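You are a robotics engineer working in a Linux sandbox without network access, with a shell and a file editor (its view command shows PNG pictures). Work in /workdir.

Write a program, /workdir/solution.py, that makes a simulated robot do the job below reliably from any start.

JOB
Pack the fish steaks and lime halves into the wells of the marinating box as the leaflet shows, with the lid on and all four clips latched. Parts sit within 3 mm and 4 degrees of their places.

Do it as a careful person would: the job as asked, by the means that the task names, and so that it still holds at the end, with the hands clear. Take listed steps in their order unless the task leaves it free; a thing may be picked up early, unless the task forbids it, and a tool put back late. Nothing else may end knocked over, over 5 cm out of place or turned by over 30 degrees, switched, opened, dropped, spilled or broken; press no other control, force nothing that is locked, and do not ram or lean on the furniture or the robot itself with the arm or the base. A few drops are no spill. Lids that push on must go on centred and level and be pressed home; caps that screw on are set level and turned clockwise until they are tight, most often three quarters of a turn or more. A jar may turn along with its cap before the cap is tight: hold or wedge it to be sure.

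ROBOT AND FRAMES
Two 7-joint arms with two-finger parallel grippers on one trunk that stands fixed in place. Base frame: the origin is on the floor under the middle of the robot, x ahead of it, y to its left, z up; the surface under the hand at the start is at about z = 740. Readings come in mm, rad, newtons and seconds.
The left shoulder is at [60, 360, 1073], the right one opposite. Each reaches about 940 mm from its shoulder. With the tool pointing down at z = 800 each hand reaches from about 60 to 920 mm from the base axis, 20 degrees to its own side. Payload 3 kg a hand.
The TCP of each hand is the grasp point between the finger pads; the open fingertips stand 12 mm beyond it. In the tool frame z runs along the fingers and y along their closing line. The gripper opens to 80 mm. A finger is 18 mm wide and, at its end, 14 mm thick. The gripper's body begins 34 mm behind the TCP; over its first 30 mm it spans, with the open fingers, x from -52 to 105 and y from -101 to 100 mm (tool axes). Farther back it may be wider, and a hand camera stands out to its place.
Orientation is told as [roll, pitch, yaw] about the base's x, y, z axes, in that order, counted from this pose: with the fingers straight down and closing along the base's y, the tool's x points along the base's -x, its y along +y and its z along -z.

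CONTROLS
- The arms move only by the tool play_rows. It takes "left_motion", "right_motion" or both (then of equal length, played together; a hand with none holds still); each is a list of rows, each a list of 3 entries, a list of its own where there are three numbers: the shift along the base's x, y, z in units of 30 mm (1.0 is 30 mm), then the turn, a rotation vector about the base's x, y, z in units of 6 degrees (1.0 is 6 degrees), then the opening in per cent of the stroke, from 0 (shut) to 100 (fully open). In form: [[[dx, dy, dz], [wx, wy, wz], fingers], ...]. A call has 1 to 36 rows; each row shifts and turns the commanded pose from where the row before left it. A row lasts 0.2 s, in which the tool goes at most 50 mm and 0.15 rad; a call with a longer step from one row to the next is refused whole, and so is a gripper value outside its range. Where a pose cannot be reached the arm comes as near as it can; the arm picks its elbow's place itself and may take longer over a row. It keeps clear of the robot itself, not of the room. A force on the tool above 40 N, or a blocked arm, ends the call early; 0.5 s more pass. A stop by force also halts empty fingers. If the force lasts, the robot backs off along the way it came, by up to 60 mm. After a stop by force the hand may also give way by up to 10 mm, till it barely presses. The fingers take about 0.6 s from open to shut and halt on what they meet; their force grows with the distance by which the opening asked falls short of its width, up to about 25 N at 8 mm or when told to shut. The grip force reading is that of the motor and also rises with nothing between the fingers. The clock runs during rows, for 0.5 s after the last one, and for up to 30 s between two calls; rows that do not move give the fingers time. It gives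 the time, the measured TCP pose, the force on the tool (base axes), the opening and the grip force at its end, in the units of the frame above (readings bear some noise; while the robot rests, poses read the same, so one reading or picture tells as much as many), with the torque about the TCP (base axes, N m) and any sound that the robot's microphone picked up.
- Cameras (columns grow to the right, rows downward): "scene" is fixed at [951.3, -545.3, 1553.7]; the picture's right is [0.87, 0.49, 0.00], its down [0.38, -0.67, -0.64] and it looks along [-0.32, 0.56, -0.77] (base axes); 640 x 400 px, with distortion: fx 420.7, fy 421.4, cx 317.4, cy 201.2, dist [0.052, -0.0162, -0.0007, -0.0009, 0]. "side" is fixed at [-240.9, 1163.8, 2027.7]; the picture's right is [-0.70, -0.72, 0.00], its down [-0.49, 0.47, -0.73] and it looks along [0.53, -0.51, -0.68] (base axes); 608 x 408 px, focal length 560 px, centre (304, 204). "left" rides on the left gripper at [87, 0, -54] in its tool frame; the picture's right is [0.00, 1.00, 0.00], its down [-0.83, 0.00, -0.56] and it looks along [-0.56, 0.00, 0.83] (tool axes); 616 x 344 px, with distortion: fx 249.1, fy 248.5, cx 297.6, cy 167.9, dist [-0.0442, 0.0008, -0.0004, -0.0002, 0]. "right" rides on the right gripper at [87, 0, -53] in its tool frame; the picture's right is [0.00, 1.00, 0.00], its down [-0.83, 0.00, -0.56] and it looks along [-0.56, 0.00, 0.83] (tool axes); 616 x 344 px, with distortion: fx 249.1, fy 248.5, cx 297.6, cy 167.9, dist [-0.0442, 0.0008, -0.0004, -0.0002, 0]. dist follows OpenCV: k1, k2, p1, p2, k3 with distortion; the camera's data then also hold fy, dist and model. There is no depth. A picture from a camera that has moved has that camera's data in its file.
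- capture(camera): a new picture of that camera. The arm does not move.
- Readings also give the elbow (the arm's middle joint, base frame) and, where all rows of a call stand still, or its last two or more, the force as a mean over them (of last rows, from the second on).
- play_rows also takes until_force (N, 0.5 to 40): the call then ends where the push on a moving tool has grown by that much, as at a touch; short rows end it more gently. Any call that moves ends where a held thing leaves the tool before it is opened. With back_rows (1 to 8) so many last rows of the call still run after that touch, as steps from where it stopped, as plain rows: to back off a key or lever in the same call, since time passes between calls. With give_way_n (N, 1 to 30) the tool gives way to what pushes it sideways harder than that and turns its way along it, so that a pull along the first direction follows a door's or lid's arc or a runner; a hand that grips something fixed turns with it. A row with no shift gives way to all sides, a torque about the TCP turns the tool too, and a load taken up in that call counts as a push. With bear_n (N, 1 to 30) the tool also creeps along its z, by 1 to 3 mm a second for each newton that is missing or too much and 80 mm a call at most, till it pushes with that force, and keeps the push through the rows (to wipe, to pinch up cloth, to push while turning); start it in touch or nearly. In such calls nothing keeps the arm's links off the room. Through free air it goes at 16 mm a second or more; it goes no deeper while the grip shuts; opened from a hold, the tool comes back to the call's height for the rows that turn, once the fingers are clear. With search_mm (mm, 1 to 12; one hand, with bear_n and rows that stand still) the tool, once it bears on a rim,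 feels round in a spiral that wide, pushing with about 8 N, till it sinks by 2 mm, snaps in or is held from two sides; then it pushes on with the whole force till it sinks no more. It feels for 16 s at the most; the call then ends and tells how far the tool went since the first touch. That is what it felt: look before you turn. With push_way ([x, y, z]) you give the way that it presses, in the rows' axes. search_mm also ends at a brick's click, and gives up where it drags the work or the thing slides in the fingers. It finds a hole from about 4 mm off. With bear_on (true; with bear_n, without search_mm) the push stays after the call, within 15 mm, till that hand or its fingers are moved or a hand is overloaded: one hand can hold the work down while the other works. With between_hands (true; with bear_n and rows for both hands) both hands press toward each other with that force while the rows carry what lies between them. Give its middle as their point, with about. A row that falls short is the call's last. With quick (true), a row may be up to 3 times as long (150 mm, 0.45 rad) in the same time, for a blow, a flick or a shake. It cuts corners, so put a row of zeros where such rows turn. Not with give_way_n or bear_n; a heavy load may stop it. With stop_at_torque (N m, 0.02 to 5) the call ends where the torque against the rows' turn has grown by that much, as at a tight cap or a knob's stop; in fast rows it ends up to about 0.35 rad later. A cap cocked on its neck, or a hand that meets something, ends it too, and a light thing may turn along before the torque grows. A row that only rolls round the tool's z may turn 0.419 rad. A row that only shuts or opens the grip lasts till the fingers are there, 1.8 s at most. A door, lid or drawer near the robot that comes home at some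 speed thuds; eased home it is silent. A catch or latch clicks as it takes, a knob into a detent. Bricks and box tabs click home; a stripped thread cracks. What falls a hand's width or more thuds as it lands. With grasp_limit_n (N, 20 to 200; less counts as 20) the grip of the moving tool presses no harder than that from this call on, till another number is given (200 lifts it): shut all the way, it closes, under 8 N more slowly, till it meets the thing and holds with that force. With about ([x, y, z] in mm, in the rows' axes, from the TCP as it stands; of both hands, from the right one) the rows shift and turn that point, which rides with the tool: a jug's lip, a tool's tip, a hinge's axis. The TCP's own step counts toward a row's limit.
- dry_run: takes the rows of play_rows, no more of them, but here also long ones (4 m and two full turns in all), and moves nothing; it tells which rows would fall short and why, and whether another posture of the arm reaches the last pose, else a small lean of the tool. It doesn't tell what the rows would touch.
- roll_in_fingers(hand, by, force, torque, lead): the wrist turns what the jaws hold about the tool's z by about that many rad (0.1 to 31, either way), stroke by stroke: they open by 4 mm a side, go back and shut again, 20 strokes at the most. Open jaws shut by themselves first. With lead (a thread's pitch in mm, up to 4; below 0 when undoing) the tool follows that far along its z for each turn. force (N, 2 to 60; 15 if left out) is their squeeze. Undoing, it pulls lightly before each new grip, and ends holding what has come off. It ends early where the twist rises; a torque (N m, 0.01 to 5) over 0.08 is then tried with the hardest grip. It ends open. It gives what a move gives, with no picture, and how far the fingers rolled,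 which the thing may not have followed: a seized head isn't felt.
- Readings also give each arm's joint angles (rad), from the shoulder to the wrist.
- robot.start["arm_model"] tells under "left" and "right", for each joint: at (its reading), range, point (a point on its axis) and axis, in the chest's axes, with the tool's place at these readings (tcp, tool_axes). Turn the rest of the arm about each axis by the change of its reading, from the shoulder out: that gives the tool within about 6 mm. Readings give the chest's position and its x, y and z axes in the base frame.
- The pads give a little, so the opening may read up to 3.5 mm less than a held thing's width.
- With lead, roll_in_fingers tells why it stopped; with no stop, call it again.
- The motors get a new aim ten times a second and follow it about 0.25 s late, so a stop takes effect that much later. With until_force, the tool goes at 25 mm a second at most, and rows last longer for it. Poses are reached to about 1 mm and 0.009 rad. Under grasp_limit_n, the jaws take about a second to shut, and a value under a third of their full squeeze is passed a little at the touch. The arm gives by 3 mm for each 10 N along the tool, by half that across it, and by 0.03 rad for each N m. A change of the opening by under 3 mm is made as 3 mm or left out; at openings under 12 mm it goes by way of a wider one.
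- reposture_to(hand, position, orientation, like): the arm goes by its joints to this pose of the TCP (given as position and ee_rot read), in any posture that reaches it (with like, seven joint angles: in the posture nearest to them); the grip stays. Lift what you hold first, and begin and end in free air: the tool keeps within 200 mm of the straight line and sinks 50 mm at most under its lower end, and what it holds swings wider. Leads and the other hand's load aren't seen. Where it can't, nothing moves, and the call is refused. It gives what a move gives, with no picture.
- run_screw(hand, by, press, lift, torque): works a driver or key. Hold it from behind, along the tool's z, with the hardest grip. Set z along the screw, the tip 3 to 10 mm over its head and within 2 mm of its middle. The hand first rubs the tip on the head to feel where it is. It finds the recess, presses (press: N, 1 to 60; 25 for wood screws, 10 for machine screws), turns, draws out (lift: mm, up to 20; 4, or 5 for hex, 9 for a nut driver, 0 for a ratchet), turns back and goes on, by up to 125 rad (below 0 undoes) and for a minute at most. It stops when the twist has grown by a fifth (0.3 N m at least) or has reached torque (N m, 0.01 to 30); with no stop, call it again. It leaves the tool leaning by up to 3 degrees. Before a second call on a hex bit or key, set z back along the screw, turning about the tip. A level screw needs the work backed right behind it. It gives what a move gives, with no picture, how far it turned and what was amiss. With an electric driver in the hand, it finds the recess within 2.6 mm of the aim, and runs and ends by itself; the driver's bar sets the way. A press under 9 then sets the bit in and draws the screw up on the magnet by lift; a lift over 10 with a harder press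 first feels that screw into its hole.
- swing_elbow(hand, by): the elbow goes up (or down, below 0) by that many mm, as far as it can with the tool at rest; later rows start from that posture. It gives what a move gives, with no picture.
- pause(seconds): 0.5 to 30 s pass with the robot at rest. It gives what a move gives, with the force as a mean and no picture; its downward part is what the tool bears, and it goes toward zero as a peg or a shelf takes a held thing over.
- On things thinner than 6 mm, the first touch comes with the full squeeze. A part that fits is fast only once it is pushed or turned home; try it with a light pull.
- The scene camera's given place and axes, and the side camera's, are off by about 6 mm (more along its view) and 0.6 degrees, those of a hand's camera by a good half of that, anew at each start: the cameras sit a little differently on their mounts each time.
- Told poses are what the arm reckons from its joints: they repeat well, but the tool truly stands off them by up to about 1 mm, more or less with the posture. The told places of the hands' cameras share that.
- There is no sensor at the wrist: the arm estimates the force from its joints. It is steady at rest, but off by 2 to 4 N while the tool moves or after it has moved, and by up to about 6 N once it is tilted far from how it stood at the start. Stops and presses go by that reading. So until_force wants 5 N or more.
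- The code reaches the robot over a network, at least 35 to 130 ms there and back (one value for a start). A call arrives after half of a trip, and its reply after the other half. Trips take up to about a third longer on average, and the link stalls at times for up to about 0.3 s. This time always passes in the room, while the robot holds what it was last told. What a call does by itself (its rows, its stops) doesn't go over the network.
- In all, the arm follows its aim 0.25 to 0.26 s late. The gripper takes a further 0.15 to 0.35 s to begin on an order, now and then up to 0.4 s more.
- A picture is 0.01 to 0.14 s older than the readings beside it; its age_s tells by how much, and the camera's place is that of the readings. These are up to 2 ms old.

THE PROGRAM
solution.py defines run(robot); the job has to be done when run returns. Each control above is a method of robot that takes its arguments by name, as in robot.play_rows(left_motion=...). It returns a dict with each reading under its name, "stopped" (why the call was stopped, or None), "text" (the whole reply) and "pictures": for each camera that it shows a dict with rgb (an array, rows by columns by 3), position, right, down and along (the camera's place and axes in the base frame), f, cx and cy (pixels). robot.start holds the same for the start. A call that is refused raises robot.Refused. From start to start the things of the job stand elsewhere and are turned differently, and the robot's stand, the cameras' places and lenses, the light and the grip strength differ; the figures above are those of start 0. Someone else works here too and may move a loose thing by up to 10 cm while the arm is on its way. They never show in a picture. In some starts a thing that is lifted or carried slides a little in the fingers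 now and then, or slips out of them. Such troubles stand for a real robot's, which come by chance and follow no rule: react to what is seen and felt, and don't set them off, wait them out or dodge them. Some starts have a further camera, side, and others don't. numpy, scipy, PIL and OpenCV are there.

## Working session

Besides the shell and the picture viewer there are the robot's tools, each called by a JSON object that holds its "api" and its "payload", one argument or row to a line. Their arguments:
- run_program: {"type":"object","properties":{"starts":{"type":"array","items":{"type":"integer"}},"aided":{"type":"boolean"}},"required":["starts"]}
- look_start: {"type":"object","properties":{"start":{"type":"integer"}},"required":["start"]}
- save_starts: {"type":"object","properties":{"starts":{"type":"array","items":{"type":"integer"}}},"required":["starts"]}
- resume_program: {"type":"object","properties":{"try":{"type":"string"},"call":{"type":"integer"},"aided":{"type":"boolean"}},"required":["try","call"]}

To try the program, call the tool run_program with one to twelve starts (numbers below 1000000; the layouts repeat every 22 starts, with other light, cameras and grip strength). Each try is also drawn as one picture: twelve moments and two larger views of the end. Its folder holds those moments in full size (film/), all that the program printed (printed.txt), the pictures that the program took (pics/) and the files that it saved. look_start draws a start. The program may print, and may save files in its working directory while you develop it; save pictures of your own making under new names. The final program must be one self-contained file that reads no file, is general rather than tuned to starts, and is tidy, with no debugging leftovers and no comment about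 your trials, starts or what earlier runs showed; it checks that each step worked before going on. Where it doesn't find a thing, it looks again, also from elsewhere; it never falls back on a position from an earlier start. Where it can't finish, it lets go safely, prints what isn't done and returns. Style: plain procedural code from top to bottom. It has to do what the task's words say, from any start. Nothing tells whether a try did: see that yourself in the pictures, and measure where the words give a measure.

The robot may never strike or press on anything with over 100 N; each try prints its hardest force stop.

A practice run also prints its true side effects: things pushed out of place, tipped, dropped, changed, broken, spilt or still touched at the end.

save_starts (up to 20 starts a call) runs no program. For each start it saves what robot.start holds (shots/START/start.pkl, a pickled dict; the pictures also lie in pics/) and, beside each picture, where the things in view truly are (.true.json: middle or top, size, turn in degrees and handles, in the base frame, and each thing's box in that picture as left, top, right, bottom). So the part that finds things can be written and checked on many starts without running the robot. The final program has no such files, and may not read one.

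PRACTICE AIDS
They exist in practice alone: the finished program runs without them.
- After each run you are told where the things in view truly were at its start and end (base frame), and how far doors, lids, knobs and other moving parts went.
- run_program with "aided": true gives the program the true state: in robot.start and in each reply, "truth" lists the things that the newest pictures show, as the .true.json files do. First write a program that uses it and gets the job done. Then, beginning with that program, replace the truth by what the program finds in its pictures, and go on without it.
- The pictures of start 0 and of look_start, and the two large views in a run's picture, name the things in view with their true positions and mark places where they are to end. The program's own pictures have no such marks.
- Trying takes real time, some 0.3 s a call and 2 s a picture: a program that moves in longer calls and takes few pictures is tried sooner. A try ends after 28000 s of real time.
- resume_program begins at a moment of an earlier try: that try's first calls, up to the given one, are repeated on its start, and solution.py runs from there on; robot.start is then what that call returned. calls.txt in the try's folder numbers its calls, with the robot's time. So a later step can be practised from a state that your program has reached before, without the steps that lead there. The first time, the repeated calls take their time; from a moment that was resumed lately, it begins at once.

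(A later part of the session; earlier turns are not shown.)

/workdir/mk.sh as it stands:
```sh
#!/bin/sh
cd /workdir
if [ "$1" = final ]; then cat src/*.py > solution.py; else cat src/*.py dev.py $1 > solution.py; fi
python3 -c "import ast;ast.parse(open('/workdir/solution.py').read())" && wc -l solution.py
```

```bash
cd /workdir && sed -n 1,330p src/e_job.py
```

```text
# ---------------------------------------------------------------- picking up and putting down

GRIPS = {  # the TCP's height over the underside, the width, and the room left beside it on the way down
    "steak": (19.5, 47.6, 12), "lime": (19.5, 35.6, 12), "deck": (22.0, 18.0, 16), "lid": (26.0, 28.0, 16)}
PLAIN = [(0, 0, 0, 0)]  # skew, pitch and roll of the hand on a thing, and how much higher it stays
SKEWS = (0, 12, -12, 24, -24, 36, -36, 75, -75, 90)  # at those in between, a steak squirts out
PITCHED = list(itertools.product(SKEWS, range(-20, 46, 5), [0], [0]))
SHALLOW = [(skew, pitch, *rest) for skew in SKEWS for pitch in range(-20, 41, 10)
           for rest in ((5, 2.5), (-5, 2.5), (0, 3), (0, 5))]
STEEP = [(skew, 48, 0, -2) for skew in range(-90, 90, 15)]
WAYS_TO_GRASP = [(hand, slants) for slants in (PLAIN, PITCHED, SHALLOW) for hand in ("left", "right")]


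def width_across(thing, pose):
    """A thing's width along the closing line of a hand at pose."""
    width = GRIPS[thing["kind"]][1]
    return np.hypot(*unit(pose[3] - thing["pose"][3]) * (width, 74 if thing["kind"] == "steak" else width))


def opening_for(thing, pose):
    return min(width_across(thing, pose) + GRIPS[thing["kind"]][2], 80)


def plan_grasp(hand, thing, slants, margin=3.0, but=()):
    """A pose at which the hand can grasp a thing, or None."""
    options = []
    for (skew, pitch, roll, higher), turn in itertools.product(slants, (0, 180)):
        round_and_plain = thing["kind"] != "steak" and slants is PLAIN
        for side in skew + turn + np.arange(0, 180, 15 if round_and_plain else 180):
            tilt = lean(side, pitch) + lean(side + 90, roll)
            grasp = compose(thing["pose"], make_pose(0, 0, GRIPS[thing["kind"]][0] + higher, side, tilt))
            opening = opening_for(thing, grasp)
            options.append((opening + abs(pitch) / 3 + abs(roll) + 3 * higher,
                            [raised(grasp, by) for by in (0, 15, 30)], opening))
    chosen = choose(hand, options, [thing, *but], margin)
    return chosen and chosen[0]


def squeeze():
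    """Shut the fingers: firmly on the deck and the lid, and on food just enough for a steady hold."""
    hand, asked = STATE["held"]["hand"], STATE["held"]["width"] - 3.4
    if STATE["held"]["kind"] in PLATES:
        return fingers(hand, 0)
    for _ in range(7):
        fingers(hand, asked)
        spare = reading(hand, "opening") - asked
        if spare > 1.3 and reading(hand, "finger_force") < 17 and not STATE["reply"]["stopped"]:
            return
        fingers(hand, min(asked + 9, 80))
        asked += np.clip(1.5 * (spare - 2), -2.5, 1.5)


def confirm(hand, thing):
    """Look down on a loose thing and fit its pose. Gives the view, or None if the thing is not there."""
    view = look_down_on(hand, thing["pose"], 260 if thing["kind"] in PLATES else 195)
    if any(t is thing for t in find(thing["kind"], [view], thing["pose"], 130)) and refine(thing, [view]):
        return view
    thing["lost"] = True
    return None


def line_up(hand, thing, slants):
    """Measure a thing from above and from close by. Gives the pose to grasp it, or None if it has moved."""
    above = confirm(hand, thing)
    grasp = above and plan_grasp(hand, thing, slants, margin=2)
    if grasp is None:
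        return None
    if thing["kind"] == "lime":
        thing["pose"][3] = grasp[3]
    travel(hand, raised(grasp, 26), opening_for(thing, grasp))
    close, seen = look(hand), dict(thing)
    if not refine(seen, [close]) or abs(seen["pose"] - thing["pose"]).max() > 6:
        thing["lost"] = True
        return None
    hold = compose(inverse(thing["pose"]), grasp)
    refine(thing, [above, close], LEVEL)
    if thing["kind"] in FACES:
        thing["face"] = marks_of(above, thing["kind"], thing["pose"])
    return compose(thing["pose"], hold)


def pick(hand, thing, grasp):
    """Grasp a thing and lift it, level, to where it clears everything."""
    kind = thing["kind"]
    over = raised(compose(grasp, make_pose(0, 0, 12)), 12)
    travel(hand, over, opening_for(thing, grasp))
    trim(hand, over)
    play(hand, [grasp], 4, until_force=7)
    if hand_pose(hand)[2] > grasp[2] + 4:
        thing["lost"] = True
        raise Trouble(f"the fingers met something on the way to the {kind}")
    forget([thing])
    STATE["held"] = held = dict(thing, hand=hand, width=width_across(thing, grasp) - 1, origin=thing["pose"])
    squeeze()
    held["grip"] = compose(inverse(hand_pose(hand)), thing["pose"])
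    check_hold()
    if kind in FACES:
        held["marks"] = marks_of(look(hand), kind, thing["pose"])
    level = compose(make_pose(*thing["pose"][:4]), inverse(held["grip"]))
    move(hand, [raised(grasp, 8), raised(level, max(cruise_height() - level[2], 12))], 15)
    check_hold()


def still_held():
    held = STATE["held"]
    return reading(held["hand"], "finger_force") > 2 and reading(held["hand"], "opening") > held["width"] - 7


def check_hold():
    if not still_held():
        raise Trouble(f"the {STATE['held']['kind']} slipped out of the fingers")


def gap_around(thing, points):
    return np.linalg.norm(points[:, None, :2] - top_points(thing)[:, :2], axis=2).min()


def better_places(thing, ways, turns):
    """The thing at free places on the table where it can be grasped in one of these ways, the nearest first."""
    grid = np.mgrid[200:960:20.0, -340:800:20.0].reshape(2, -1).T
    on_table = [place for place in grid if cv2.pointPolygonTest(STATE["table"], place, True) > 40]
    points = obstacles([thing])
    for place in sorted(on_table, key=lambda place: apart(place, thing["pose"])):
        for (hand, slants), turn in itertools.product(ways, turns):
            there = dict(thing, pose=make_pose(*place, thing["pose"][2], thing["pose"][3] + turn))
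            if (in_reach(hand, make_pose(*place, TABLE + 20, YAW_MIDDLE[hand]), 15)
                    and not in_box(there["pose"]) and gap_around(there, points) > 20
                    and plan_grasp(hand, there, slants, 12 if slants is PLAIN else 3.5, [thing]) is not None):
                yield there


def put_aside(slants=PLAIN):
    """Put the held thing down on the table where the left hand can grasp it, or else where it lay."""
    held = STATE["held"]
    hand, kind, hold = held["hand"], held["kind"], inverse(held["grip"])
    opening = min(held["width"] + GRIPS[kind][2], 80)
    below = compose(STATE["aim"][hand], held["grip"])
    lying = {"kind": kind, "pose": make_pose(*below[:2], TABLE, below[3]), "packed": False}
    places = (there for there in better_places(lying, [("left", slants)], (0, 30, -30, 60, -60, 90, -90))
              if choose(hand, [(0, [compose(there["pose"], hold)], opening)]))
    thing = next(places, dict(lying, pose=held["origin"]))
    goal = turned_into_range(hand, compose(thing["pose"], hold))
    travel(hand, raised(goal, 27))
    trim(hand, raised(goal, 27))
    check_hold()
    play(hand, [goal], 4, until_force=7)
    THINGS.append(thing)
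    release(hand, opening)


def release(hand, opening):
    fingers(hand, opening)
    STATE["held"] = None
    rise(hand)


def slide(hand, path, opening, pace):
    """Rest the fingertips on a thing's top at the start of a path, and take it along that path."""
    travel(hand, raised(path[0], 60), opening)
    trim(hand, raised(path[0], 12))
    if play(hand, [raised(path[0], -9)], 0.8, until_force=5):
        raise Trouble("the fingertips felt nothing to slide")
    depth = hand_pose(hand)[2] - path[0][2] - 2.8
    play(hand, [raised(pose, depth) for pose in steps_along(path, pace, 3)], pace, rest=2, until_force=16)
    rise(hand, 10)


def drag_path(hand, thing, touch, shift):
    """Poses at which the shut fingertips take a point of a thing along by shift, or None."""
    shifts = np.linspace(0, make_pose(*shift, 0), 8)
    options = [(slant, shifts + raised(make_pose(*touch, turn, lean(toward, slant)), 13 + slant / 10), 0)
               for toward in (bearing(STATE["shoulder"][hand] - touch), bearing(shift))
               for slant in range(0, 46, 5) for turn in range(0, 360, 20)]
    return choose(hand, options, [thing], 2)


def way_is_free(thing, goal):
    points = obstacles([thing])
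    gaps = [gap_around(dict(thing, pose=step), points) for step in steps_along([thing["pose"], goal], 15, 90)]
    return min(gaps) >= min(gaps[0], 10)


def slide_free(thing, seats):
    """Slide a thing that no hand can grasp to a place where one can or, inside the box, to one of these seats."""
    if not (thing.get("askew") or confirm(nearer_hand(thing["pose"]), thing)):
        return
    pose = thing["pose"]
    if in_box(pose):
        hand, goals = "left", sorted(map(place_of, seats), key=lambda goal: apart(goal, pose))
    else:
        hand = min(PARKED, key=lambda hand: apart(STATE["shoulder"][hand], pose))
        goals = (there["pose"] for there in better_places(thing, WAYS_TO_GRASP[2:4], [0])
                 if way_is_free(thing, there["pose"]))
    way = unit(bearing(STATE["shoulder"][hand] - pose[:3]) - pose[3])
    near_edge = (*way / max(abs(way) / (108, 74)), 9)
    touch = to_world(pose, near_edge if thing["kind"] in PLATES else (0, 0, FACES[thing["kind"]][2]))
    for goal in goals:
        path = drag_path(hand, thing, touch, (goal - pose)[:2])
        if path:
            thing.update(pose=(pose + goal) / 2, lost=True)
            return slide(hand, path, 0, 5)
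    thing["lost"] = True
    raise Trouble(f"the {thing['kind']} lies out of reach")


def topple(steak):
    """Draw the top of a steak that stands on edge away from the box's wall, so that it falls flat."""
    pose, points, rim = steak["pose"], top_points(steak), top_points(the("box"))
    middle, normal = to_world(pose, (0, 0, 9)), frame(pose)[:3, 2]
    shifts = [40 * unit(bearing(normal) + turn) for turn in (0, 180)]
    shift = max(shifts, key=lambda shift: min(apart(middle[:2] + shift / 4, point) for point in rim
                                              if point[2] > TABLE + RIM - 1))
    path = drag_path("left", steak, points[points[:, 2].argmax()] - 8 * normal, shift)
    if path is None:
        raise Trouble("a steak stands on edge out of reach")
    steak["lost"] = True
    slide("left", path, 0, 4)


def turn_over(lime):
    """Tip a lime half that lies on its cut face past its rim, so that it rolls onto its back."""
    grasp = plan_grasp("left", lime, STEEP)
    if grasp is None:
        raise Trouble("the lime half cannot be turned over")
    pick("left", lime, grasp)
    STATE["held"]["grip"] = inverse(make_pose(0, 0, 39, 0, lean(0, -35)))
    put_aside()


def loose(kind):
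    """The loose things of a kind in the order in which to take them, after looking for any that are lost."""
    for thing in [t for t in things_of(kind) if t.get("lost")]:
        if len(things_of(kind)) > COUNT[kind]:
            forget([thing])
        else:
            search(thing)
    if not things_of(kind, packed=False):
        survey()
    things = sorted(things_of(kind, packed=False), key=lambda t: apart(t["pose"], STATE["shoulder"]["left"]))
    if not things:
        raise Trouble(f"no loose {kind} is to be seen")
    return [t for t in things if t.get("askew")] or things


# ---------------------------------------------------------------- packing

def place_of(seat):
    """The pose at which a seat's part belongs. Parts on the deck split the deck's play in the box."""
    holders = [the("box")["pose"]]
    if seat["kind"] in FACES:
        holders += [raised(deck["pose"], -DECK_SEAT) for deck in things_of("deck", packed=True)]
    return compose(np.mean(holders, 0), seat["pose"])


def part_at(seat, packed=None):
    """The part that is known to lie in a seat, or None."""
    within = {"steak": (26, 26, 11), "lime": (9, 9, 9)}.get(seat["kind"], (9, 9, 3.3))
    for thing in things_of(seat["kind"], packed):
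        if not thing.get("lost") and (abs(thing["pose"] - place_of(seat))[:3] < within).all():
            return thing
    return None


def fetch(seats):
    """Get a part for one of these free seats into the left hand, by way of a better place where need be.

    Ends with an empty hand where a part has fallen into one of the seats by itself.
    """
    kind = seats[0]["kind"]
    for _ in range(8):
        things = loose(kind)
        if any(part_at(seat) for seat in seats):
            return
        if kind == "steak" and slope_of(things[0]["pose"]) > 55:
            topple(things[0])
            continue
        ways = [(hand, thing, slants) for hand, slants in WAYS_TO_GRASP for thing in things]
        way = next((way for way in ways if plan_grasp(*way) is not None), None)
        if way is None:
            slide_free(things[0], seats)
            continue
        hand, thing, slants = way
        direct = hand == "left" and (slants is PLAIN or kind == "lid") and not thing.get("askew")
        if direct and kind in PLATES:
            measure_box()
        grasp = plan_grasp(*way) if thing.get("askew") else line_up(*way)
        if grasp is not None:
            pick(hand, thing, grasp)
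            if direct:
                return
            put_aside(STEEP if thing.get("upturned") else PLAIN)
            if thing.get("upturned"):
                turn_over(THINGS[-1])
    raise Trouble(f"no {kind} could be picked up")


def setting_pose(seat, posture):
    """The hand's pose at which the held part stands in that posture in its seat."""
    return turned_into_range("left", compose(compose(place_of(seat), posture), inverse(STATE["held"]["grip"])))


def plan_setting(seat):
    """How to set the held part in: with the hand leaning off the wall, and rather with the camera over the box."""
    tilt = lean(-90 * np.sign(seat["pose"][1]), seat["lean"])
    postures = [make_pose(0, 0, 26 * np.sin(np.radians(seat["lean"])), turn, tilt) for turn in (0, 180)]
    poses = [setting_pose(seat, posture) for posture in postures]
    options = [(0 if in_box(compose(pose, make_pose(-87, 0, 0))) else 8, [pose], 60) for pose in poses]
    chosen = choose("left", options, box_parts())
    if chosen is None:
        raise Trouble(f"the place of the {seat['kind']} is out of reach")
    return postures[0 if np.allclose(chosen[0], poses[0]) else 1]


def check_grip():
    """Measure how the held part sits in the fingers, and give the view."""
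    check_hold()
    held, view = STATE["held"], look("left")
    held["pose"] = compose(view["hand_pose"], held["grip"])
    known = "marks" in held and match_marks(held, held["marks"], view, LEVEL)
    if not known and not refine(held, [view], FREE if held["kind"] in PLATES else LEVEL):
        raise Trouble(f"the {held['kind']} sits askew in the fingers")
    held["grip"] = compose(inverse(view["hand_pose"]), held["pose"])
    return view


def hover_over(seat, height):
    """Bring the held part to that height over its seat, and give the hand's pose for setting it in."""
    posture = plan_setting(seat)
    goal = setting_pose(seat, posture)
    travel("left", raised(goal, cruise_height() - goal[2]))
```

```bash
cd /workdir && sed -n 331,620p src/e_job.py; cat inj.py
```

```text
    view = check_grip()
    if seat["kind"] in FACES and not check_box(view):
        raise Trouble("the box is no longer where it was")
    goal = setting_pose(seat, posture)
    trim("left", raised(goal, cruise_height() - goal[2]))
    move("left", [raised(goal, height)], 5, until_force=8)
    check_grip()
    goal = setting_pose(seat, posture)
    trim("left", raised(goal, height))
    return goal


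def leave_in(seat, room):
    THINGS.append({"kind": seat["kind"], "pose": place_of(seat), "packed": False, "face": STATE["held"].get("face")})
    release("left", reading("left", "opening") + room)


def set_in_food(seat):
    goal = hover_over(seat, 10)
    if play("left", [goal], 2, until_force=7):
        trim("left", goal)
    leave_in(seat, 7.5)


def set_in_plate(seat):
    """Lower the deck or the lid into the box and press it home. If the rim tips it, aim toward its low side."""
    aimed, depth = dict(seat), RIM - seat["pose"][2]
    for _ in range(5):
        goal = hover_over(aimed, depth + 7)
        play("left", [raised(goal, depth - 6)], 2, rest=2)
        check_grip()
        tilt = STATE["held"]["pose"][4:]
        if slope_of(STATE["held"]["pose"]) < 1.2:
            play("left", [raised(goal, -2)], 3, until_force=8)
            check_hold()
            play("left", [raised(STATE["aim"]["left"], -seat["press"])], 1, rest=3)
            if hand_pose("left")[2] < goal[2] + 2.5:
                play("left", [raised(STATE["aim"]["left"], seat["press"])])
                return leave_in(seat, 14)
        rise("left", 8)
        aimed["pose"] = aimed["pose"] + make_pose(*1.5 * unit(bearing(tilt) - 90 - the("box")["pose"][3]), 0)
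    raise Trouble(f"the {seat['kind']} does not go into the box")


def inspect(part, seat):
    """Measure a part from above. Tells whether it lies in its seat or close to it."""
    kind = part["kind"]
    view = look_down_on("left", place_of(seat), 230 if kind in PLATES else 195 - seat["pose"][2])
    if kind in FACES and not check_box(view):
        raise Trouble("the box is no longer where it was")
    (score, pose), = spot(kind, [view], place_of(seat), 12 + apart(part["pose"], place_of(seat)))
    part["pose"] = same_way_round(pose, place_of(seat))
    if score < 0.4 or not refine(part, [view], FREE if kind in PLATES else LYING):
        return False
    if kind == "steak" and part.get("face") and not match_marks(part, part["face"], view, LYING):
        part["pose"][3] += 180
        match_marks(part, part["face"], view, LYING)
    return True


def nudge(part, place):
    """Slide a steak or a lime half to the middle of its well."""
    opening, turns = (36, (90, -90)) if part["kind"] == "steak" else (0, range(0, 360, 30))
    start = same_way_round(part["pose"], place) if opening else make_pose(*part["pose"][:3], place[3])
    options = []
    for turn, slant in itertools.product(turns, range(-30, 31, 5)):
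        touch = compose(make_pose(0, 0, FACES[part["kind"]][2] + abs(slant) / 7, turn, lean(turn, slant)),
                        make_pose(0, 0, 13))
        options.append((abs(slant), [compose(pose, touch) for pose in (start, place)], opening))
    path = choose("left", options, [part, *box_parts()])
    if path is None:
        raise Trouble(f"the {part['kind']} cannot be reached in its well")
    slide("left", path, opening, 0.6)


def settle(seat):
    """See that the part in a seat sits right, and nudge it till it does."""
    part = part_at(seat)
    for nudges in range(6):
        if not inspect(part, seat):
            break
        x, y, z, yaw, *tilt = compose(inverse(place_of(seat)), same_way_round(part["pose"], place_of(seat)))
        if part["kind"] in PLATES:
            right = np.hypot(x, y) < 4 and z < 3.5 and np.hypot(*tilt) < 1.5
        else:
            right = np.hypot(x, y) < 1.5 + nudges / 5 and (part["kind"] == "lime" or abs(yaw) < 2.2 + nudges / 4)
        if right:
            return part.update(packed=True, pose=compose(place_of(seat), make_pose(x, y, 0, yaw)))
        if part["kind"] in PLATES:
            break
        nudge(part, place_of(seat))
    part.update(packed=False, lost=True)
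    raise Trouble(f"the {part['kind']} does not sit in its place")


def pack(seats):
    """Fill the seats of one layer, and see at the end that all its parts still sit right."""
    set_in = set_in_plate if seats[0]["kind"] in PLATES else set_in_food
    if set_in is set_in_food:
        draw_near([seat["pose"][:3] for seat in seats], 795)
    while free := [seat for seat in seats if not part_at(seat, packed=True)]:
        fetch(free)
        if STATE["held"]:
            set_in(free[0])
        settle(next(seat for seat in free if part_at(seat)))
    for seat in seats:
        settle(seat)


# ---------------------------------------------------------------- the clips

CLIP_CORNERS = [(41, -9.5), (41, 2.5), (35, 13.2)]  # along and out from the hinge


def clip_angle(clip):
    """How far a clip stands open, by how far its blue reaches out from the box as seen from above."""
    box = the("box")["pose"]
    view = look_down_on("left", to_world(box, clip_point(clip, 0, RIM - HINGE_HEIGHT)), 150)
    outs = np.arange(0, 60, 0.5)
    lines = to_world(box, [[clip_point(clip, 0, 35, out, across) for out in outs] for across in (-7, 0, 7)])
    blue = colour_map([view], "blue", lines).mean(0) > 0.5
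    if not blue.any():
        raise Trouble("the clip is not to be seen")
    angles = np.arange(CLIP_OPEN + 1)
    corners = np.array([[clip_point(clip, angle, *corner) for corner in CLIP_CORNERS] for angle in angles])
    eye = to_local(box, camera_of(view)[0])
    shadows = eye + (corners - eye) * (eye[2] - HINGE_HEIGHT - 35) / (eye[2] - corners[..., 2:])
    reaches = (shadows[..., :2] @ unit(clip[0])).max(1) - clip[1]
    return CLIP_OPEN if outs[blue].max() > reaches[-1] - 3 else angles[np.argmax(reaches > outs[blue].max())]


def clip_path(clip, points, opening):
    """Hand poses through points in the box's frame, leaning as little as the arm's reach allows."""
    box = the("box")["pose"]
    points = to_world(box, points)
    toward = bearing(STATE["shoulder"]["left"] - points[0])
    options = [(slant, [make_pose(*point, box[3] + clip[0] + turn, lean(toward, slant)) for point in points], opening)
               for turn in (0, 180) for slant in range(0, 41, 4)]
    path = choose("left", options, [the("box")]) or choose("left", options, [the("box")], margin=-2)
    if path is None:
        raise Trouble("the clip is out of reach")
    return path


def pull_clip(clip, points, opening):
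    """Pinch a clip by its sides and lead it through points in the box's frame."""
    path = clip_path(clip, np.add(points, (0, 0, 3)), 46)
    travel("left", raised(path[0], 35), 46)
    trim("left", raised(path[0], 25))
    move("left", path[:1], 5, until_force=8)
    fingers("left", opening)
    play("left", path[1:], 4, until_force=25)
    release("left", 46)


def draw_near(points, reach):
    """Measure the box and, if one of these points in it is beyond reach, draw it nearer by an open clip."""
    def away(point):
        return apart(to_world(the("box")["pose"], point), STATE["shoulder"]["left"])

    measure_box()
    clip = min(CLIPS, key=lambda clip: away((*unit(clip[0]), 0)))
    excess, tip = max(map(away, points)) - reach, clip_point(clip, CLIP_OPEN, 34)
    if excess > 0 and STATE["clips"][clip] == CLIP_OPEN:
        pull_clip(clip, [tip, tip + (*min(1.4 * excess + 10, 44) * unit(clip[0]), 0)], 0)
        measure_box()


def push_clip(clip, angle):
    """Push a raised clip home with the shut fingers, rising as it does."""
    juts = np.dot(CLIP_CORNERS, unit(90 - angle)).max()
    before, home = clip_path(clip, [clip_point(clip, 0, 50 - out / 2, out) for out in (juts + 16, 24)], 0)
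    travel("left", raised(before, 30), 0)
    trim("left", raised(before, 30))
    move("left", [before], 5, until_force=8)
    play("left", [home], 2, rest=2)
    play("left", [before], 8)
    rise("left")


def latch(clips):
    """Raise and push each clip till it is seen to be shut."""
    draw_near([clip_point(clip, CLIP_OPEN, 34) for clip in clips], 833)
    for clip in clips:
        for attempts in itertools.count():
            measure_box()
            angle = STATE["clips"][clip] = clip_angle(clip)
            if angle < 7:
                break
            if attempts == 4:
                raise Trouble("a clip does not latch")
            if angle > 35:
                pull_clip(clip, [clip_point(clip, a, 36) for a in np.linspace(angle, 20, 8)], CLIP_WIDTH - 3)
            else:
                push_clip(clip, angle)


# ---------------------------------------------------------------- the job

def leaflet_steps():
    def seats(kind, places, height, yaw=0, lean=0, press=0):
        return [{"kind": kind, "pose": make_pose(*place, height, yaw), "lean": lean, "press": press}
                for place in places]

    return [("the lower steaks", pack, seats("steak", WELLS, BOX_FLOOR, lean=8)),
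            ("the deck", pack, seats("deck", [(0, 0)], DECK_SEAT, press=1)),
            ("the lime halves", pack, seats("lime", LIME_WELLS, DECK_FLOOR, yaw=90)),
            ("the upper steaks", pack, seats("steak", WELLS, DECK_FLOOR, lean=5)),
            ("the lid", pack, seats("lid", [(0, 0)], LID_SEAT, press=6)),
            ("the clips", latch, CLIPS)]


def begin(robot):
    start = robot.start
    chest, axes = np.array(start["chest position"]), np.array(start["chest axes"])
    THINGS.clear()
    STATE.update(robot=robot, reply=start, held=None, beyond=[], surveys=itertools.count(), gain={}, camera={},
                 mount={hand: np.zeros(6) for hand in PARKED}, opening=dict.fromkeys(PARKED, 80),
                 shoulder={hand: chest + start["arm_model"][hand]["point"][0] @ axes for hand in PARKED},
                 clips=dict.fromkeys(CLIPS, CLIP_OPEN))
    STATE["aim"] = {hand: hand_pose(hand) for hand in PARKED}


def get_bearings():
    """Find all things and calibrate both hand cameras."""
    for _ in range(4):
        survey()
        if all(len(things_of(kind)) == count for kind, count in COUNT.items()):
            break
    if not things_of("box") or not things_of("steak"):
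        raise Trouble("the box or the steaks are not to be seen")
    THINGS.extend([dict(lime, kind="dish") for lime in things_of("lime")])
    STATE["table"] = cv2.convexHull(obstacles(things_of("leaflet"))[1:, :2].astype(np.float32))
    for hand, kind, heights in (("right", "steak", (180, 260, 180, 260)), ("left", "box", (330, 190) * 3)):
        nearest = sorted(things_of(kind), key=lambda t: apart(t["pose"], STATE["shoulder"][hand] + (480, 0, 0)))
        if not any(calibrate(hand, thing, heights) for thing in (nearest * 3)[:3]):
            raise Trouble(f"the {hand} camera could not be calibrated")


def let_go():
    """Put down what a hand still holds, or note it as lost, and lift the open fingers clear."""
    held = STATE["held"]
    if held and still_held():
        rise(held["hand"], 10)
        put_aside()
    elif held:
        THINGS.append(dict(held, pose=make_pose(*hand_pose(held["hand"])[:2], TABLE), lost=True))
    STATE["held"] = None
    for hand in PARKED:
        if STATE["aim"][hand][2] < cruise_height() - 2:
            release(hand, min(reading(hand, "opening") + 7, 80))


def carry_out(name, work, items):
    """Do a step, and take it up again after each trouble."""
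    for _ in range(4 + len(items)):
        try:
            let_go()
            work(items)
            return print(f"Done: {name}")
        except (Trouble, STATE["robot"].Refused) as trouble:
            print(f"Trouble with {name}: {trouble}")
    raise Trouble(f"too many troubles with {name}")


def run(robot):
    begin(robot)
    steps = leaflet_steps()
    try:
        get_bearings()
        while steps:
            carry_out(*steps[0])
            del steps[0]
    except (Trouble, robot.Refused) as trouble:
        print(f"Giving up: {trouble}. Not done: " + ", ".join(step[0] for step in steps))
    try:
        carry_out("the hands", park, PARKED)
    except Trouble:
        print("Not done: bringing the hands clear")

RNG = np.random.default_rng(int(time.time()))
LEFT = {"steak6": 2, "deck32": 1, "lime36": 2, "steak36": 2, "lid60": 1}
_hover_over = hover_over
def hover_over(seat, height):
    key = seat["kind"] + str(int(seat["pose"][2]))
    if LEFT.get(key) and (RNG.random() < 0.5 or seat["kind"] != "steak"):
        LEFT[key] -= 1
        goal = setting_pose(seat, plan_setting(seat)); goal = raised(goal, cruise_height() - goal[2])
        aim = STATE["aim"]["left"]; d = RNG.uniform(10, 230 if seat["kind"] in PLATES else 150)
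        travel("left", aim + max(0, 1 - d / apart(aim, goal)) * (goal - aim))
        op = STATE["opening"]["left"]; fingers("left", reading("left", "opening") + 6); fingers("left", op)
        raise Trouble(f"INJECTED at {to_local(the('box')['pose'], hand_pose('left')[:3])[:2].astype(int)}")
    return _hover_over(seat, height)
```

```bash
cd /workdir && python3 chk.py; ./mk.sh final
```

```text
unused set()
unused local fit {'unknown'}
1523 solution.py
```

{"api": "run_program", "payload": {
  "starts": [46,47,48,49]
}}

```text
start 46: the program ran to its end; ended at 293 s after 140 calls; force stops 0; side effects: none; picture: runs/038_start46/film.png
truly, at the start (base frame, mm): steel marinating box middle [494.0, 289.0, 773.0], turned 27.0 degrees; white upper deck middle [351.0, 603.0, 755.0], turned -112.0 degrees; clear box lid middle [654.0, 608.0, 756.0], turned 1.0 degrees; turmeric rubbed fish steak middle [249.0, -4.0, 751.0], turned 93.0 degrees; turmeric rubbed fish steak middle [281.0, -181.0, 751.0], turned 89.0 degrees; turmeric rubbed fish steak middle [368.0, -99.0, 751.0], turned 107.0 degrees; turmeric rubbed fish steak middle [517.0, -248.0, 749.0], turned -73.0 degrees; turmeric rubbed fish steak middle [618.0, -56.0, 749.0], turned 52.0 degrees; turmeric rubbed fish steak middle [603.0, 88.0, 749.0], turned 23.0 degrees; turmeric rubbed fish steak middle [734.0, -103.0, 749.0], turned -71.0 degrees; turmeric rubbed fish steak middle [395.0, 91.0, 749.0], turned 166.0 degrees; lime half middle [259.0, 179.0, 754.0], turned -90.0 degrees; lime half middle [259.0, 111.0, 754.0], turned -90.0 degrees; front box clip middle [549.0, 180.0, 781.0], turned to 70.0 degrees (shut 0.0, open 70.0); left box clip middle [354.0, 218.0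, 781.0], turned to 70.0 degrees (shut 0.0, open 70.0); back box clip middle [439.0, 398.0, 781.0], turned to 70.0 degrees (shut 0.0, open 70.0)
truly, at the end (base frame, mm): steel marinating box middle [494.0, 289.0, 773.0], turned 27.0 degrees; white upper deck middle [351.0, 603.0, 755.0], turned -112.0 degrees; clear box lid middle [654.0, 608.0, 756.0], turned 1.0 degrees; turmeric rubbed fish steak middle [541.0, 362.0, 755.0], turned -153.0 degrees; turmeric rubbed fish steak middle [281.0, -181.0, 751.0], turned 89.0 degrees; turmeric rubbed fish steak middle [579.0, 285.0, 755.0], turned -154.0 degrees; turmeric rubbed fish steak middle [517.0, -248.0, 749.0], turned -73.0 degrees; turmeric rubbed fish steak middle [618.0, -56.0, 749.0], turned 52.0 degrees; turmeric rubbed fish steak middle [603.0, 88.0, 749.0], turned 23.0 degrees; turmeric rubbed fish steak middle [734.0, -103.0, 749.0], turned -71.0 degrees; turmeric rubbed fish steak middle [395.0, 91.0, 749.0], turned 166.0 degrees; lime half middle [259.0, 179.0, 754.0], turned -90.0 degrees; lime half middle [259.0, 111.0, 754.0], turned -90.0 degrees; back box clip middle [439.0, 398.0, 781.0], turned to 70.0 degrees (shut 0.0, open 70.0); right box clip middle [634.0, 360.0, 781.0], turned to 70.0 degrees (shut 0.0, open 70.0)
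truly, parts that move: front box clip turns from 0 (shut) to 70 (open) degrees: 70 at the start, 70 to 70 on the way, 70 at the end; left box clip turns from 0 (shut) to 70 (open) degrees: 70 at the start, 70 to 70 on the way, 70 at the end; back box clip turns from 0 (shut) to 70 (open) degrees: 70 at the start, 70 to 70 on the way, 70 at the end; right box clip turns from 0 (shut) to 70 (open) degrees: 70 at the start, 70 to 70 on the way, 70 at the end
Trouble with the lower steaks: it found no way there; nothing moved
Trouble with the lower steaks: it found no way there; nothing moved
Trouble with the lower steaks: it found no way there; nothing moved
Trouble with the lower steaks: it found no way there; nothing moved
Trouble with the lower steaks: it found no way there; nothing moved
Trouble with the lower steaks: it found no way there; nothing moved
Trouble with the lower steaks: it found no way there; nothing moved
Trouble with the lower steaks: it found no way there; nothing moved
Giving up: too many troubles with the lower steaks. Not done: the lower steaks, the deck, the lime halves, the upper steaks, the lid, the clips
Done: the hands

start 47: the program ran to its end; ended at 3262 s after 1325 calls; force stops 0; side effects: none; picture: runs/038_start47/film.png
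truly, at the start (base frame, mm): steel marinating box middle [681.0, 160.0, 773.0], turned 11.0 degrees; white upper deck middle [505.0, 472.0, 755.0], turned 90.0 degrees; clear box lid middle [755.0, 579.0, 756.0], turned 68.0 degrees; turmeric rubbed fish steak middle [462.0, -50.0, 751.0], turned -8.0 degrees; turmeric rubbed fish steak middle [483.0, -203.0, 751.0], turned 19.0 degrees; turmeric rubbed fish steak middle [673.0, -185.0, 751.0], turned 114.0 degrees; turmeric rubbed fish steak middle [715.0, -309.0, 749.0], turned -6.0 degrees; turmeric rubbed fish steak middle [675.0, -70.0, 751.0], turned -160.0 degrees; turmeric rubbed fish steak middle [813.0, -15.0, 749.0], turned -102.0 degrees; turmeric rubbed fish steak middle [867.0, -118.0, 749.0], turned -169.0 degrees; turmeric rubbed fish steak middle [586.0, -196.0, 751.0], turned -101.0 degrees; lime half middle [461.0, 162.0, 754.0], turned -89.0 degrees; lime half middle [463.0, 94.0, 754.0], turned -89.0 degrees; back box clip middle [658.0, 279.0, 781.0], turned to 70.0 degrees (shut 0.0, open 70.0); left box clip middle [527.0, 129.0, 781.0], turned to 70.0 degrees (shut 0.0, open 70.0); steel fish board middle [610.0, -125.0, 741.0], turned -90.0 degrees
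truly, at the end (base frame, mm): steel marinating box middle [682.0, 160.0, 773.0], turned 11.0 degrees; white upper deck middle [682.0, 159.0, 787.0], turned 11.0 degrees; clear box lid middle [684.0, -98.0, 758.0], turned 11.0 degrees; turmeric rubbed fish steak middle [746.0, 216.0, 755.0], turned 11.0 degrees; turmeric rubbed fish steak middle [761.0, 131.0, 755.0], turned -169.0 degrees; turmeric rubbed fish steak middle [746.0, 215.0, 785.0], turned -170.0 degrees; turmeric rubbed fish steak middle [761.0, 131.0, 785.0], turned -169.0 degrees; turmeric rubbed fish steak middle [601.0, 188.0, 755.0], turned 11.0 degrees; turmeric rubbed fish steak middle [617.0, 104.0, 785.0], turned -168.0 degrees; turmeric rubbed fish steak middle [602.0, 187.0, 785.0], turned -170.0 degrees; turmeric rubbed fish steak middle [618.0, 102.0, 755.0], turned -169.0 degrees; lime half middle [671.0, 213.0, 786.0], turned -138.0 degrees; lime half middle [692.0, 105.0, 786.0], turned -48.0 degrees
truly, parts that move: back box clip turns from 0 (shut) to 70 (open) degrees: 70 at the start, 70 to 70 on the way, 70 at the end; left box clip turns from 0 (shut) to 70 (open) degrees: 70 at the start, 70 to 70 on the way, 70 at the end; front box clip turns from 0 (shut) to 70 (open) degrees: 70 at the start, 70 to 70 on the way, 70 at the end; right box clip turns from 0 (shut) to 70 (open) degrees: 70 at the start, 70 to 70 on the way, 70 at the end
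Trouble with the lower steaks: the left hand was stopped on its way: stopped in row 11 (left hand): the held thing left the tool; the commanded pose is now the measured one
Trouble with the lower steaks: the steak slipped out of the fingers
Trouble with the lower steaks: the left hand was stopped on its way: stopped in row 6 (left hand): the held thing left the tool; the commanded pose is now the measured one
Trouble with the lower steaks: the left hand was stopped on its way: stopped in row 15 (left hand): the held thing left the tool; the commanded pose is now the measured one
Done: the lower steaks
Done: the deck
Done: the lime halves
Trouble with the upper steaks: no steak could be picked up
Done: the upper steaks
Trouble with the lid: the lid sits askew in the fingers
Trouble with the lid: no lid could be picked up
Trouble with the lid: no lid could be picked up
Trouble with the lid: no lid could be picked up
Trouble with the lid: no lid could be picked up
Giving up: too many troubles with the lid. Not done: the lid, the clips
Done: the hands

start 48: the program ran to its end; ended at 1208 s after 619 calls; force stops 0; side effects: none; picture: runs/038_start48/film.png
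truly, at the start (base frame, mm): steel marinating box middle [733.0, 225.0, 773.0], turned -77.0 degrees; white upper deck middle [532.0, 570.0, 755.0], turned 94.0 degrees; clear box lid middle [753.0, 531.0, 756.0], turned -93.0 degrees; turmeric rubbed fish steak middle [547.0, -119.0, 751.0], turned 117.0 degrees; turmeric rubbed fish steak middle [446.0, -272.0, 751.0], turned 54.0 degrees; turmeric rubbed fish steak middle [814.0, 28.0, 749.0], turned -175.0 degrees; turmeric rubbed fish steak middle [643.0, -327.0, 750.0], turned 52.0 degrees; turmeric rubbed fish steak middle [628.0, -92.0, 751.0], turned -99.0 degrees; turmeric rubbed fish steak middle [841.0, -111.0, 749.0], turned 79.0 degrees; turmeric rubbed fish steak middle [719.0, -133.0, 751.0], turned -81.0 degrees; turmeric rubbed fish steak middle [753.0, -232.0, 751.0], turned 161.0 degrees; lime half middle [474.0, 72.0, 754.0], turned -83.0 degrees; lime half middle [482.0, 5.0, 754.0], turned -83.0 degrees; front box clip middle [614.0, 198.0, 781.0], turned to 70.0 degrees (shut 0.0, open 70.0); left box clip middle [698.0, 378.0, 781.0], turned to 70.0 degrees (shut 0.0, open 70.0); steel fish board middle [599.0, -189.0, 741.0], turned -90.0 degrees
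truly, at the end (base frame, mm): steel marinating box middle [732.0, 225.0, 773.0], turned -77.0 degrees; white upper deck middle [731.0, 225.0, 787.0], turned 103.0 degrees; clear box lid middle [731.0, 226.0, 816.0], turned -77.0 degrees; turmeric rubbed fish steak middle [673.0, 287.0, 755.0], turned 104.0 degrees; turmeric rubbed fish steak middle [705.0, 145.0, 755.0], turned 102.0 degrees; turmeric rubbed fish steak middle [787.0, 164.0, 785.0], turned -77.0 degrees; turmeric rubbed fish steak middle [673.0, 287.0, 785.0], turned 103.0 degrees; turmeric rubbed fish steak middle [757.0, 306.0, 755.0], turned -77.0 degrees; turmeric rubbed fish steak middle [705.0, 145.0, 785.0], turned 102.0 degrees; turmeric rubbed fish steak middle [789.0, 163.0, 755.0], turned -77.0 degrees; turmeric rubbed fish steak middle [755.0, 306.0, 785.0], turned 103.0 degrees; lime half middle [677.0, 213.0, 786.0], turned 169.0 degrees; lime half middle [784.0, 238.0, 786.0], turned 35.0 degrees; left box clip middle [701.0, 355.0, 798.0], turned to 0.0 degrees (shut 0.0, open 70.0)
truly, parts that move: front box clip turns from 0 (shut) to 70 (open) degrees: 70 at the start, 0 to 70 on the way, 0 at the end; left box clip turns from 0 (shut) to 70 (open) degrees: 70 at the start, 0 to 70 on the way, 0 at the end; right box clip turns from 0 (shut) to 70 (open) degrees: 70 at the start, 0 to 70 on the way, 0 at the end; back box clip turns from 0 (shut) to 70 (open) degrees: 70 at the start, 0.1 to 70 on the way, 0.1 at the end
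Done: the lower steaks
Done: the deck
Done: the lime halves
Trouble with the upper steaks: the steak slipped out of the fingers
Done: the upper steaks
Done: the lid
Done: the clips
Done: the hands

start 49: the program ran to its end; ended at 1209 s after 625 calls; force stops 0; side effects: none; picture: runs/038_start49/film.png
truly, at the start (base frame, mm): steel marinating box middle [681.0, 176.0, 773.0], turned 71.0 degrees; white upper deck middle [534.0, 620.0, 755.0], turned -95.0 degrees; clear box lid middle [853.0, 520.0, 756.0], turned -75.0 degrees; turmeric rubbed fish steak middle [457.0, -51.0, 751.0], turned 14.0 degrees; turmeric rubbed fish steak middle [487.0, -208.0, 751.0], turned 67.0 degrees; turmeric rubbed fish steak middle [569.0, -85.0, 751.0], turned -95.0 degrees; turmeric rubbed fish steak middle [868.0, -173.0, 749.0], turned 170.0 degrees; turmeric rubbed fish steak middle [650.0, -68.0, 751.0], turned -81.0 degrees; turmeric rubbed fish steak middle [599.0, -253.0, 751.0], turned 84.0 degrees; turmeric rubbed fish steak middle [730.0, -70.0, 751.0], turned -81.0 degrees; turmeric rubbed fish steak middle [686.0, -187.0, 751.0], turned -92.0 degrees; lime half middle [473.0, 171.0, 754.0], turned -94.0 degrees; lime half middle [469.0, 103.0, 754.0], turned -94.0 degrees; back box clip middle [566.0, 216.0, 781.0], turned to 70.0 degrees (shut 0.0, open 70.0); small steel dish middle [471.0, 137.0, 744.0], turned -94.0 degrees; steel fish board middle [610.0, -125.0, 741.0], turned -90.0 degrees
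truly, at the end (base frame, mm): steel marinating box middle [681.0, 177.0, 773.0], turned 71.0 degrees; white upper deck middle [682.0, 177.0, 787.0], turned -110.0 degrees; clear box lid middle [682.0, 177.0, 816.0], turned -109.0 degrees; turmeric rubbed fish steak middle [665.0, 260.0, 755.0], turned -109.0 degrees; turmeric rubbed fish steak middle [616.0, 121.0, 755.0], turned 71.0 degrees; turmeric rubbed fish steak middle [746.0, 232.0, 755.0], turned 70.0 degrees; turmeric rubbed fish steak middle [697.0, 95.0, 785.0], turned 72.0 degrees; turmeric rubbed fish steak middle [698.0, 93.0, 755.0], turned -109.0 degrees; turmeric rubbed fish steak middle [745.0, 231.0, 785.0], turned -111.0 degrees; turmeric rubbed fish steak middle [666.0, 261.0, 785.0], turned 70.0 degrees; turmeric rubbed fish steak middle [618.0, 122.0, 785.0], turned -109.0 degrees; lime half middle [630.0, 195.0, 786.0], turned 96.0 degrees; lime half middle [733.0, 159.0, 786.0], turned 6.0 degrees
truly, parts that move: back box clip turns from 0 (shut) to 70 (open) degrees: 70 at the start, 0 to 70 on the way, 0 at the end; left box clip turns from 0 (shut) to 70 (open) degrees: 70 at the start, 0 to 70 on the way, 0 at the end; front box clip turns from 0 (shut) to 70 (open) degrees: 70 at the start, 0.1 to 70 on the way, 0.1 at the end; right box clip turns from 0 (shut) to 70 (open) degrees: 70 at the start, 0 to 70 on the way, 0 at the end
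Done: the lower steaks
Done: the deck
Done: the lime halves
Done: the upper steaks
Done: the lid
Trouble with the clips: the left hand was stopped on its way: stopped in row 4 (left hand): the force on the tool changed by as much as was asked; the commanded pose now lies on the row's line, as far along as the tool got
Trouble with the clips: the left hand was stopped on its way: stopped in row 6 (left hand): the force on the tool changed by as much as was asked; the commanded pose now lies on the row's line, as far along as the tool got
Done: the clips
Done: the hands
```

```bash
cd /workdir && ls runs/038_start46 runs/038_start46/pics | head -60; tail -25 runs/038_start46/calls.txt | cut -c1-260; cat dev.py
```

```text
runs/038_start46:
calls.txt
film
film.png
pics
printed.txt
solution.py

runs/038_start46/pics:
000_left.json
000_left.png
000_right.json
000_right.png
000_scene.json
000_scene.png
000_side.json
000_side.png
004_right.json
004_right.png
006_right.json
006_right.png
010_left.json
010_left.png
013_left.json
013_left.png
015_left.json
015_left.png
018_left.json
018_left.png
023_right.json
023_right.png
026_right.json
026_right.png
028_right.json
028_right.png
031_right.json
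031_right.png
035_left.json
035_left.png
037_left.json
037_left.png
040_left.json
040_left.png
042_left.json
042_left.png
045_left.json
045_left.png
052_left.json
052_left.png
054_left.json
054_left.png
057_left.json
057_left.png
060_left.json
060_left.png
067_left.json
067_left.png
071_left.json
071_left.png
074_left.json
108 234.8 s capture
109 238.7 s play_rows
110 239.9 s play_rows
111 243.8 s play_rows
112 243.9 s capture
113 247.7 s play_rows
114 248.9 s play_rows
115 252.8 s play_rows
116 252.9 s capture
117 256.8 s play_rows
118 258.0 s play_rows
119 261.9 s play_rows
120 262.0 s capture
121 266.0 s play_rows
122 267.2 s play_rows
123 271.3 s play_rows
124 271.4 s capture
125 275.4 s play_rows
126 276.6 s play_rows
127 280.5 s play_rows
128 280.6 s capture
129 284.6 s play_rows
130 285.8 s play_rows
131 291.9 s play_rows
132 293.1 s play_rows


# ================= dev wrapper
import pickle, traceback, sys, time
np.set_printoptions(precision=1, suppress=True, linewidth=200)
LOG = []; DEV = {"n": 0, "truth": [], "lines": []}
def dlog(*a):
    DEV["lines"].append(f"[{DEV['n']}] " + " ".join(str(x) for x in a))
_print = print
def print(*a):
    dlog("PRINT", *a)
    same, DEV["last"] = DEV.get("last") == a[0], a[0]
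    if not same and (not a[0].startswith("Done") or "clips" in a[0]): _print(f"[{DEV['n']}]", *[str(x).replace("the left hand was stopped on its way: ", "").replace("the right hand was stopped on its way: ", "")[:105] for x in a])
class Spy:
    def __init__(s, r): s.r = r; s.start = r.start; s.Refused = r.Refused
    def __getattr__(s, name):
        def f(**kw):
            DEV["n"] += 1
            out = getattr(s.r, name)(**kw)
            T = out.get("truth") or []
            DEV["truth"] = T["things"] if isinstance(T, dict) else T
            if "left_joint angles" in out: DEV.setdefault("q", []).append([DEV["n"], *[x for h in PARKED for k in ("position", "joint angles", "elbow") for x in out[f"{h}_{k}"]]])
            if name == "reposture_to": dlog("REPOSTURE", kw["hand"], np.array(out[kw["hand"] + "_joint angles"]), out["t"], out["stopped"])
            if name == "play_rows":
                h = "left" if "left_motion" in kw else "right"
                heard = [l for l in out["text"].split("\n") if l.startswith("heard")] + ["SHORT" + l[56:130] for l in out["text"].split("\n") if "out of reach" in l]
                extra = ""
                if STATE.get("held"):
                    t = true_pose(dict(STATE["held"], pose=np.array(out[h + "_position"])))
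                    if t is not None:
                        old = STATE["reply"]; STATE["reply"] = out; hp = hand_pose(h); STATE["reply"] = old
                        extra = f"inhand {to_local(hp, t[:3])} yaw {wrap(t[3]-hp[3],180):.0f} tilt {t[4]}"
                dlog("  ", sys._getframe(2).f_code.co_name, sys._getframe(3).f_code.co_name, h[0], len(kw[h + "_motion"]), out[h + "_position"], np.degrees(out[h + "_ee_rot"]), "F", out[h + "_ft_force"], "op", out[h + "_opening"], out[h + "_finger_force"], "t", out["t"], (out["stopped"] or "")[:90], *heard, extra)
            return out
        return f
NAMES = {"steak": "steak", "lime": "lime half", "deck": "deck", "lid": "box lid", "box": "marinating box", "leaflet": "leaflet", "dish": "dish"}
HALF = {"steak": 9, "lime": 10, "deck": 15, "lid": 16, "box": 33, "leaflet": 133, "dish": 4}
def true_pose(thing):
    L = [t for t in DEV["truth"] if NAMES[thing["kind"]] in t["name"] and "centre" in t]
    if not L: return None
    t = min(L, key=lambda t: np.linalg.norm(np.array(t["centre"]) - thing["pose"][:3]))
    if apart(t["centre"], thing["pose"]) > 130: return None
    return np.array([*t["centre"], t.get("yaw", 0), t.get("tilt", 0)], float)
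def err(thing):
    t = true_pose(thing)
    if t is None: return ""
    return f"ERR {to_world(thing['pose'], [0, 0, HALF[thing['kind']]]) - t[:3]} {wrap(thing['pose'][3] - t[3], 180) * (thing['kind'] != 'lime'):.1f} tilt {t[4]}"
_look = look
def look(hand):
    v = _look(hand); v["n"] = DEV["n"]
    LOG.append(dict(view={k: x for k, x in v.items() if k != "rgb"}, truth=DEV["truth"], things=pickle.loads(pickle.dumps(THINGS)), held=pickle.loads(pickle.dumps(STATE["held"])), state=pickle.loads(pickle.dumps({k: STATE[k] for k in ("clips", "opening", "face") if k in STATE})),
                    stack=[f.name for f in traceback.extract_stack()[-5:-1]]))
    return v
_fit = fit
def fit(things, views, *a, **k):
    out = _fit(things, views, *a, **k)
    for t, o in zip(things, out):
        dlog("fit", sys._getframe(2).f_code.co_name, t["kind"], t["pose"], f"{o[0]:.2f} {o[1]:.2f}", err(t))
    if len(views) > 2: dlog("mount", {h: m.round(2).tolist() for h, m in STATE["mount"].items()})
    return out
_spot = spot
def spot(kind, *a, **k):
    out = _spot(kind, *a, **k)
    dlog("spot", kind, *[f"{s:.2f}@{p[[0,1,3]].astype(int).tolist()}" for s, p in out if s > 0.3])
    return out
_inspect = inspect
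def inspect(part, seat):
    ok = _inspect(part, seat)
    t, b = true_pose(part), true_pose(the("box"))
    off = compose(inverse(place_of(seat)), part["pose"]); off[3] = wrap(off[3], 180)
    name = f"{seat['kind']}{seat['pose'][:3].astype(int).tolist()}".replace(" ", "").replace("[", "(").replace("]", ")")
    if t is not None and b is not None:
        hp = make_pose(b[0], b[1], b[2] - HALF["box"], the("box")["pose"][3])
        dlog("RESULT", name, "est", off, "true", to_local(hp, t[:3]) - seat["pose"][:3] - [0, 0, HALF[part["kind"]]], wrap(t[3] - b[3], 180), "tilt", t[4], ok)
    else:
        dlog("RESULT", name, "est", off, ok)
    return ok
_spot_fallen = spot_fallen
def spot_fallen(kind, *a):
    s, p = _spot_fallen(kind, *a); dlog("FALLEN", kind, f"{s:.2f}", p, err(dict(kind=kind.split()[-1], pose=p))); return s, p
_clip_angle = clip_angle
def clip_angle(clip):
    a = _clip_angle(clip); p = to_world(the("box")["pose"], clip_point(clip, 0, 0))
    L = [t for t in DEV["truth"] if "clip" in t["name"] and apart(t["centre"], p) < 50]
    dlog("CLIP", clip[0], a, "true", L and {k: v for k, v in L[0].items() if "turn" in k or "angle" in k or "joint" in k or "deg" in k})
    return a
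_match_marks = match_marks
def match_marks(thing, *a):
    before = thing["pose"].copy(); ok = _match_marks(thing, *a)
    dlog("marks", sys._getframe(1).f_code.co_name, ok, (thing["pose"] - before)[:4], err(thing))
    return ok
_run = run
def run(robot):
    t0 = time.process_time()
    try:
        _run(Spy(robot))
    except Exception:
        dlog("PRINT", traceback.format_exc()[-900:]); _print(traceback.format_exc()[-600:])
    finally:
        dlog("cpu", time.process_time() - t0)
        open("log.txt", "w").write("\n".join(DEV["lines"]) + "\n")
        pickle.dump(dict(q=DEV.get("q"), log=LOG, state={k: v for k, v in STATE.items() if k not in ("robot", "reply")}), open("log.pkl", "wb"))
```

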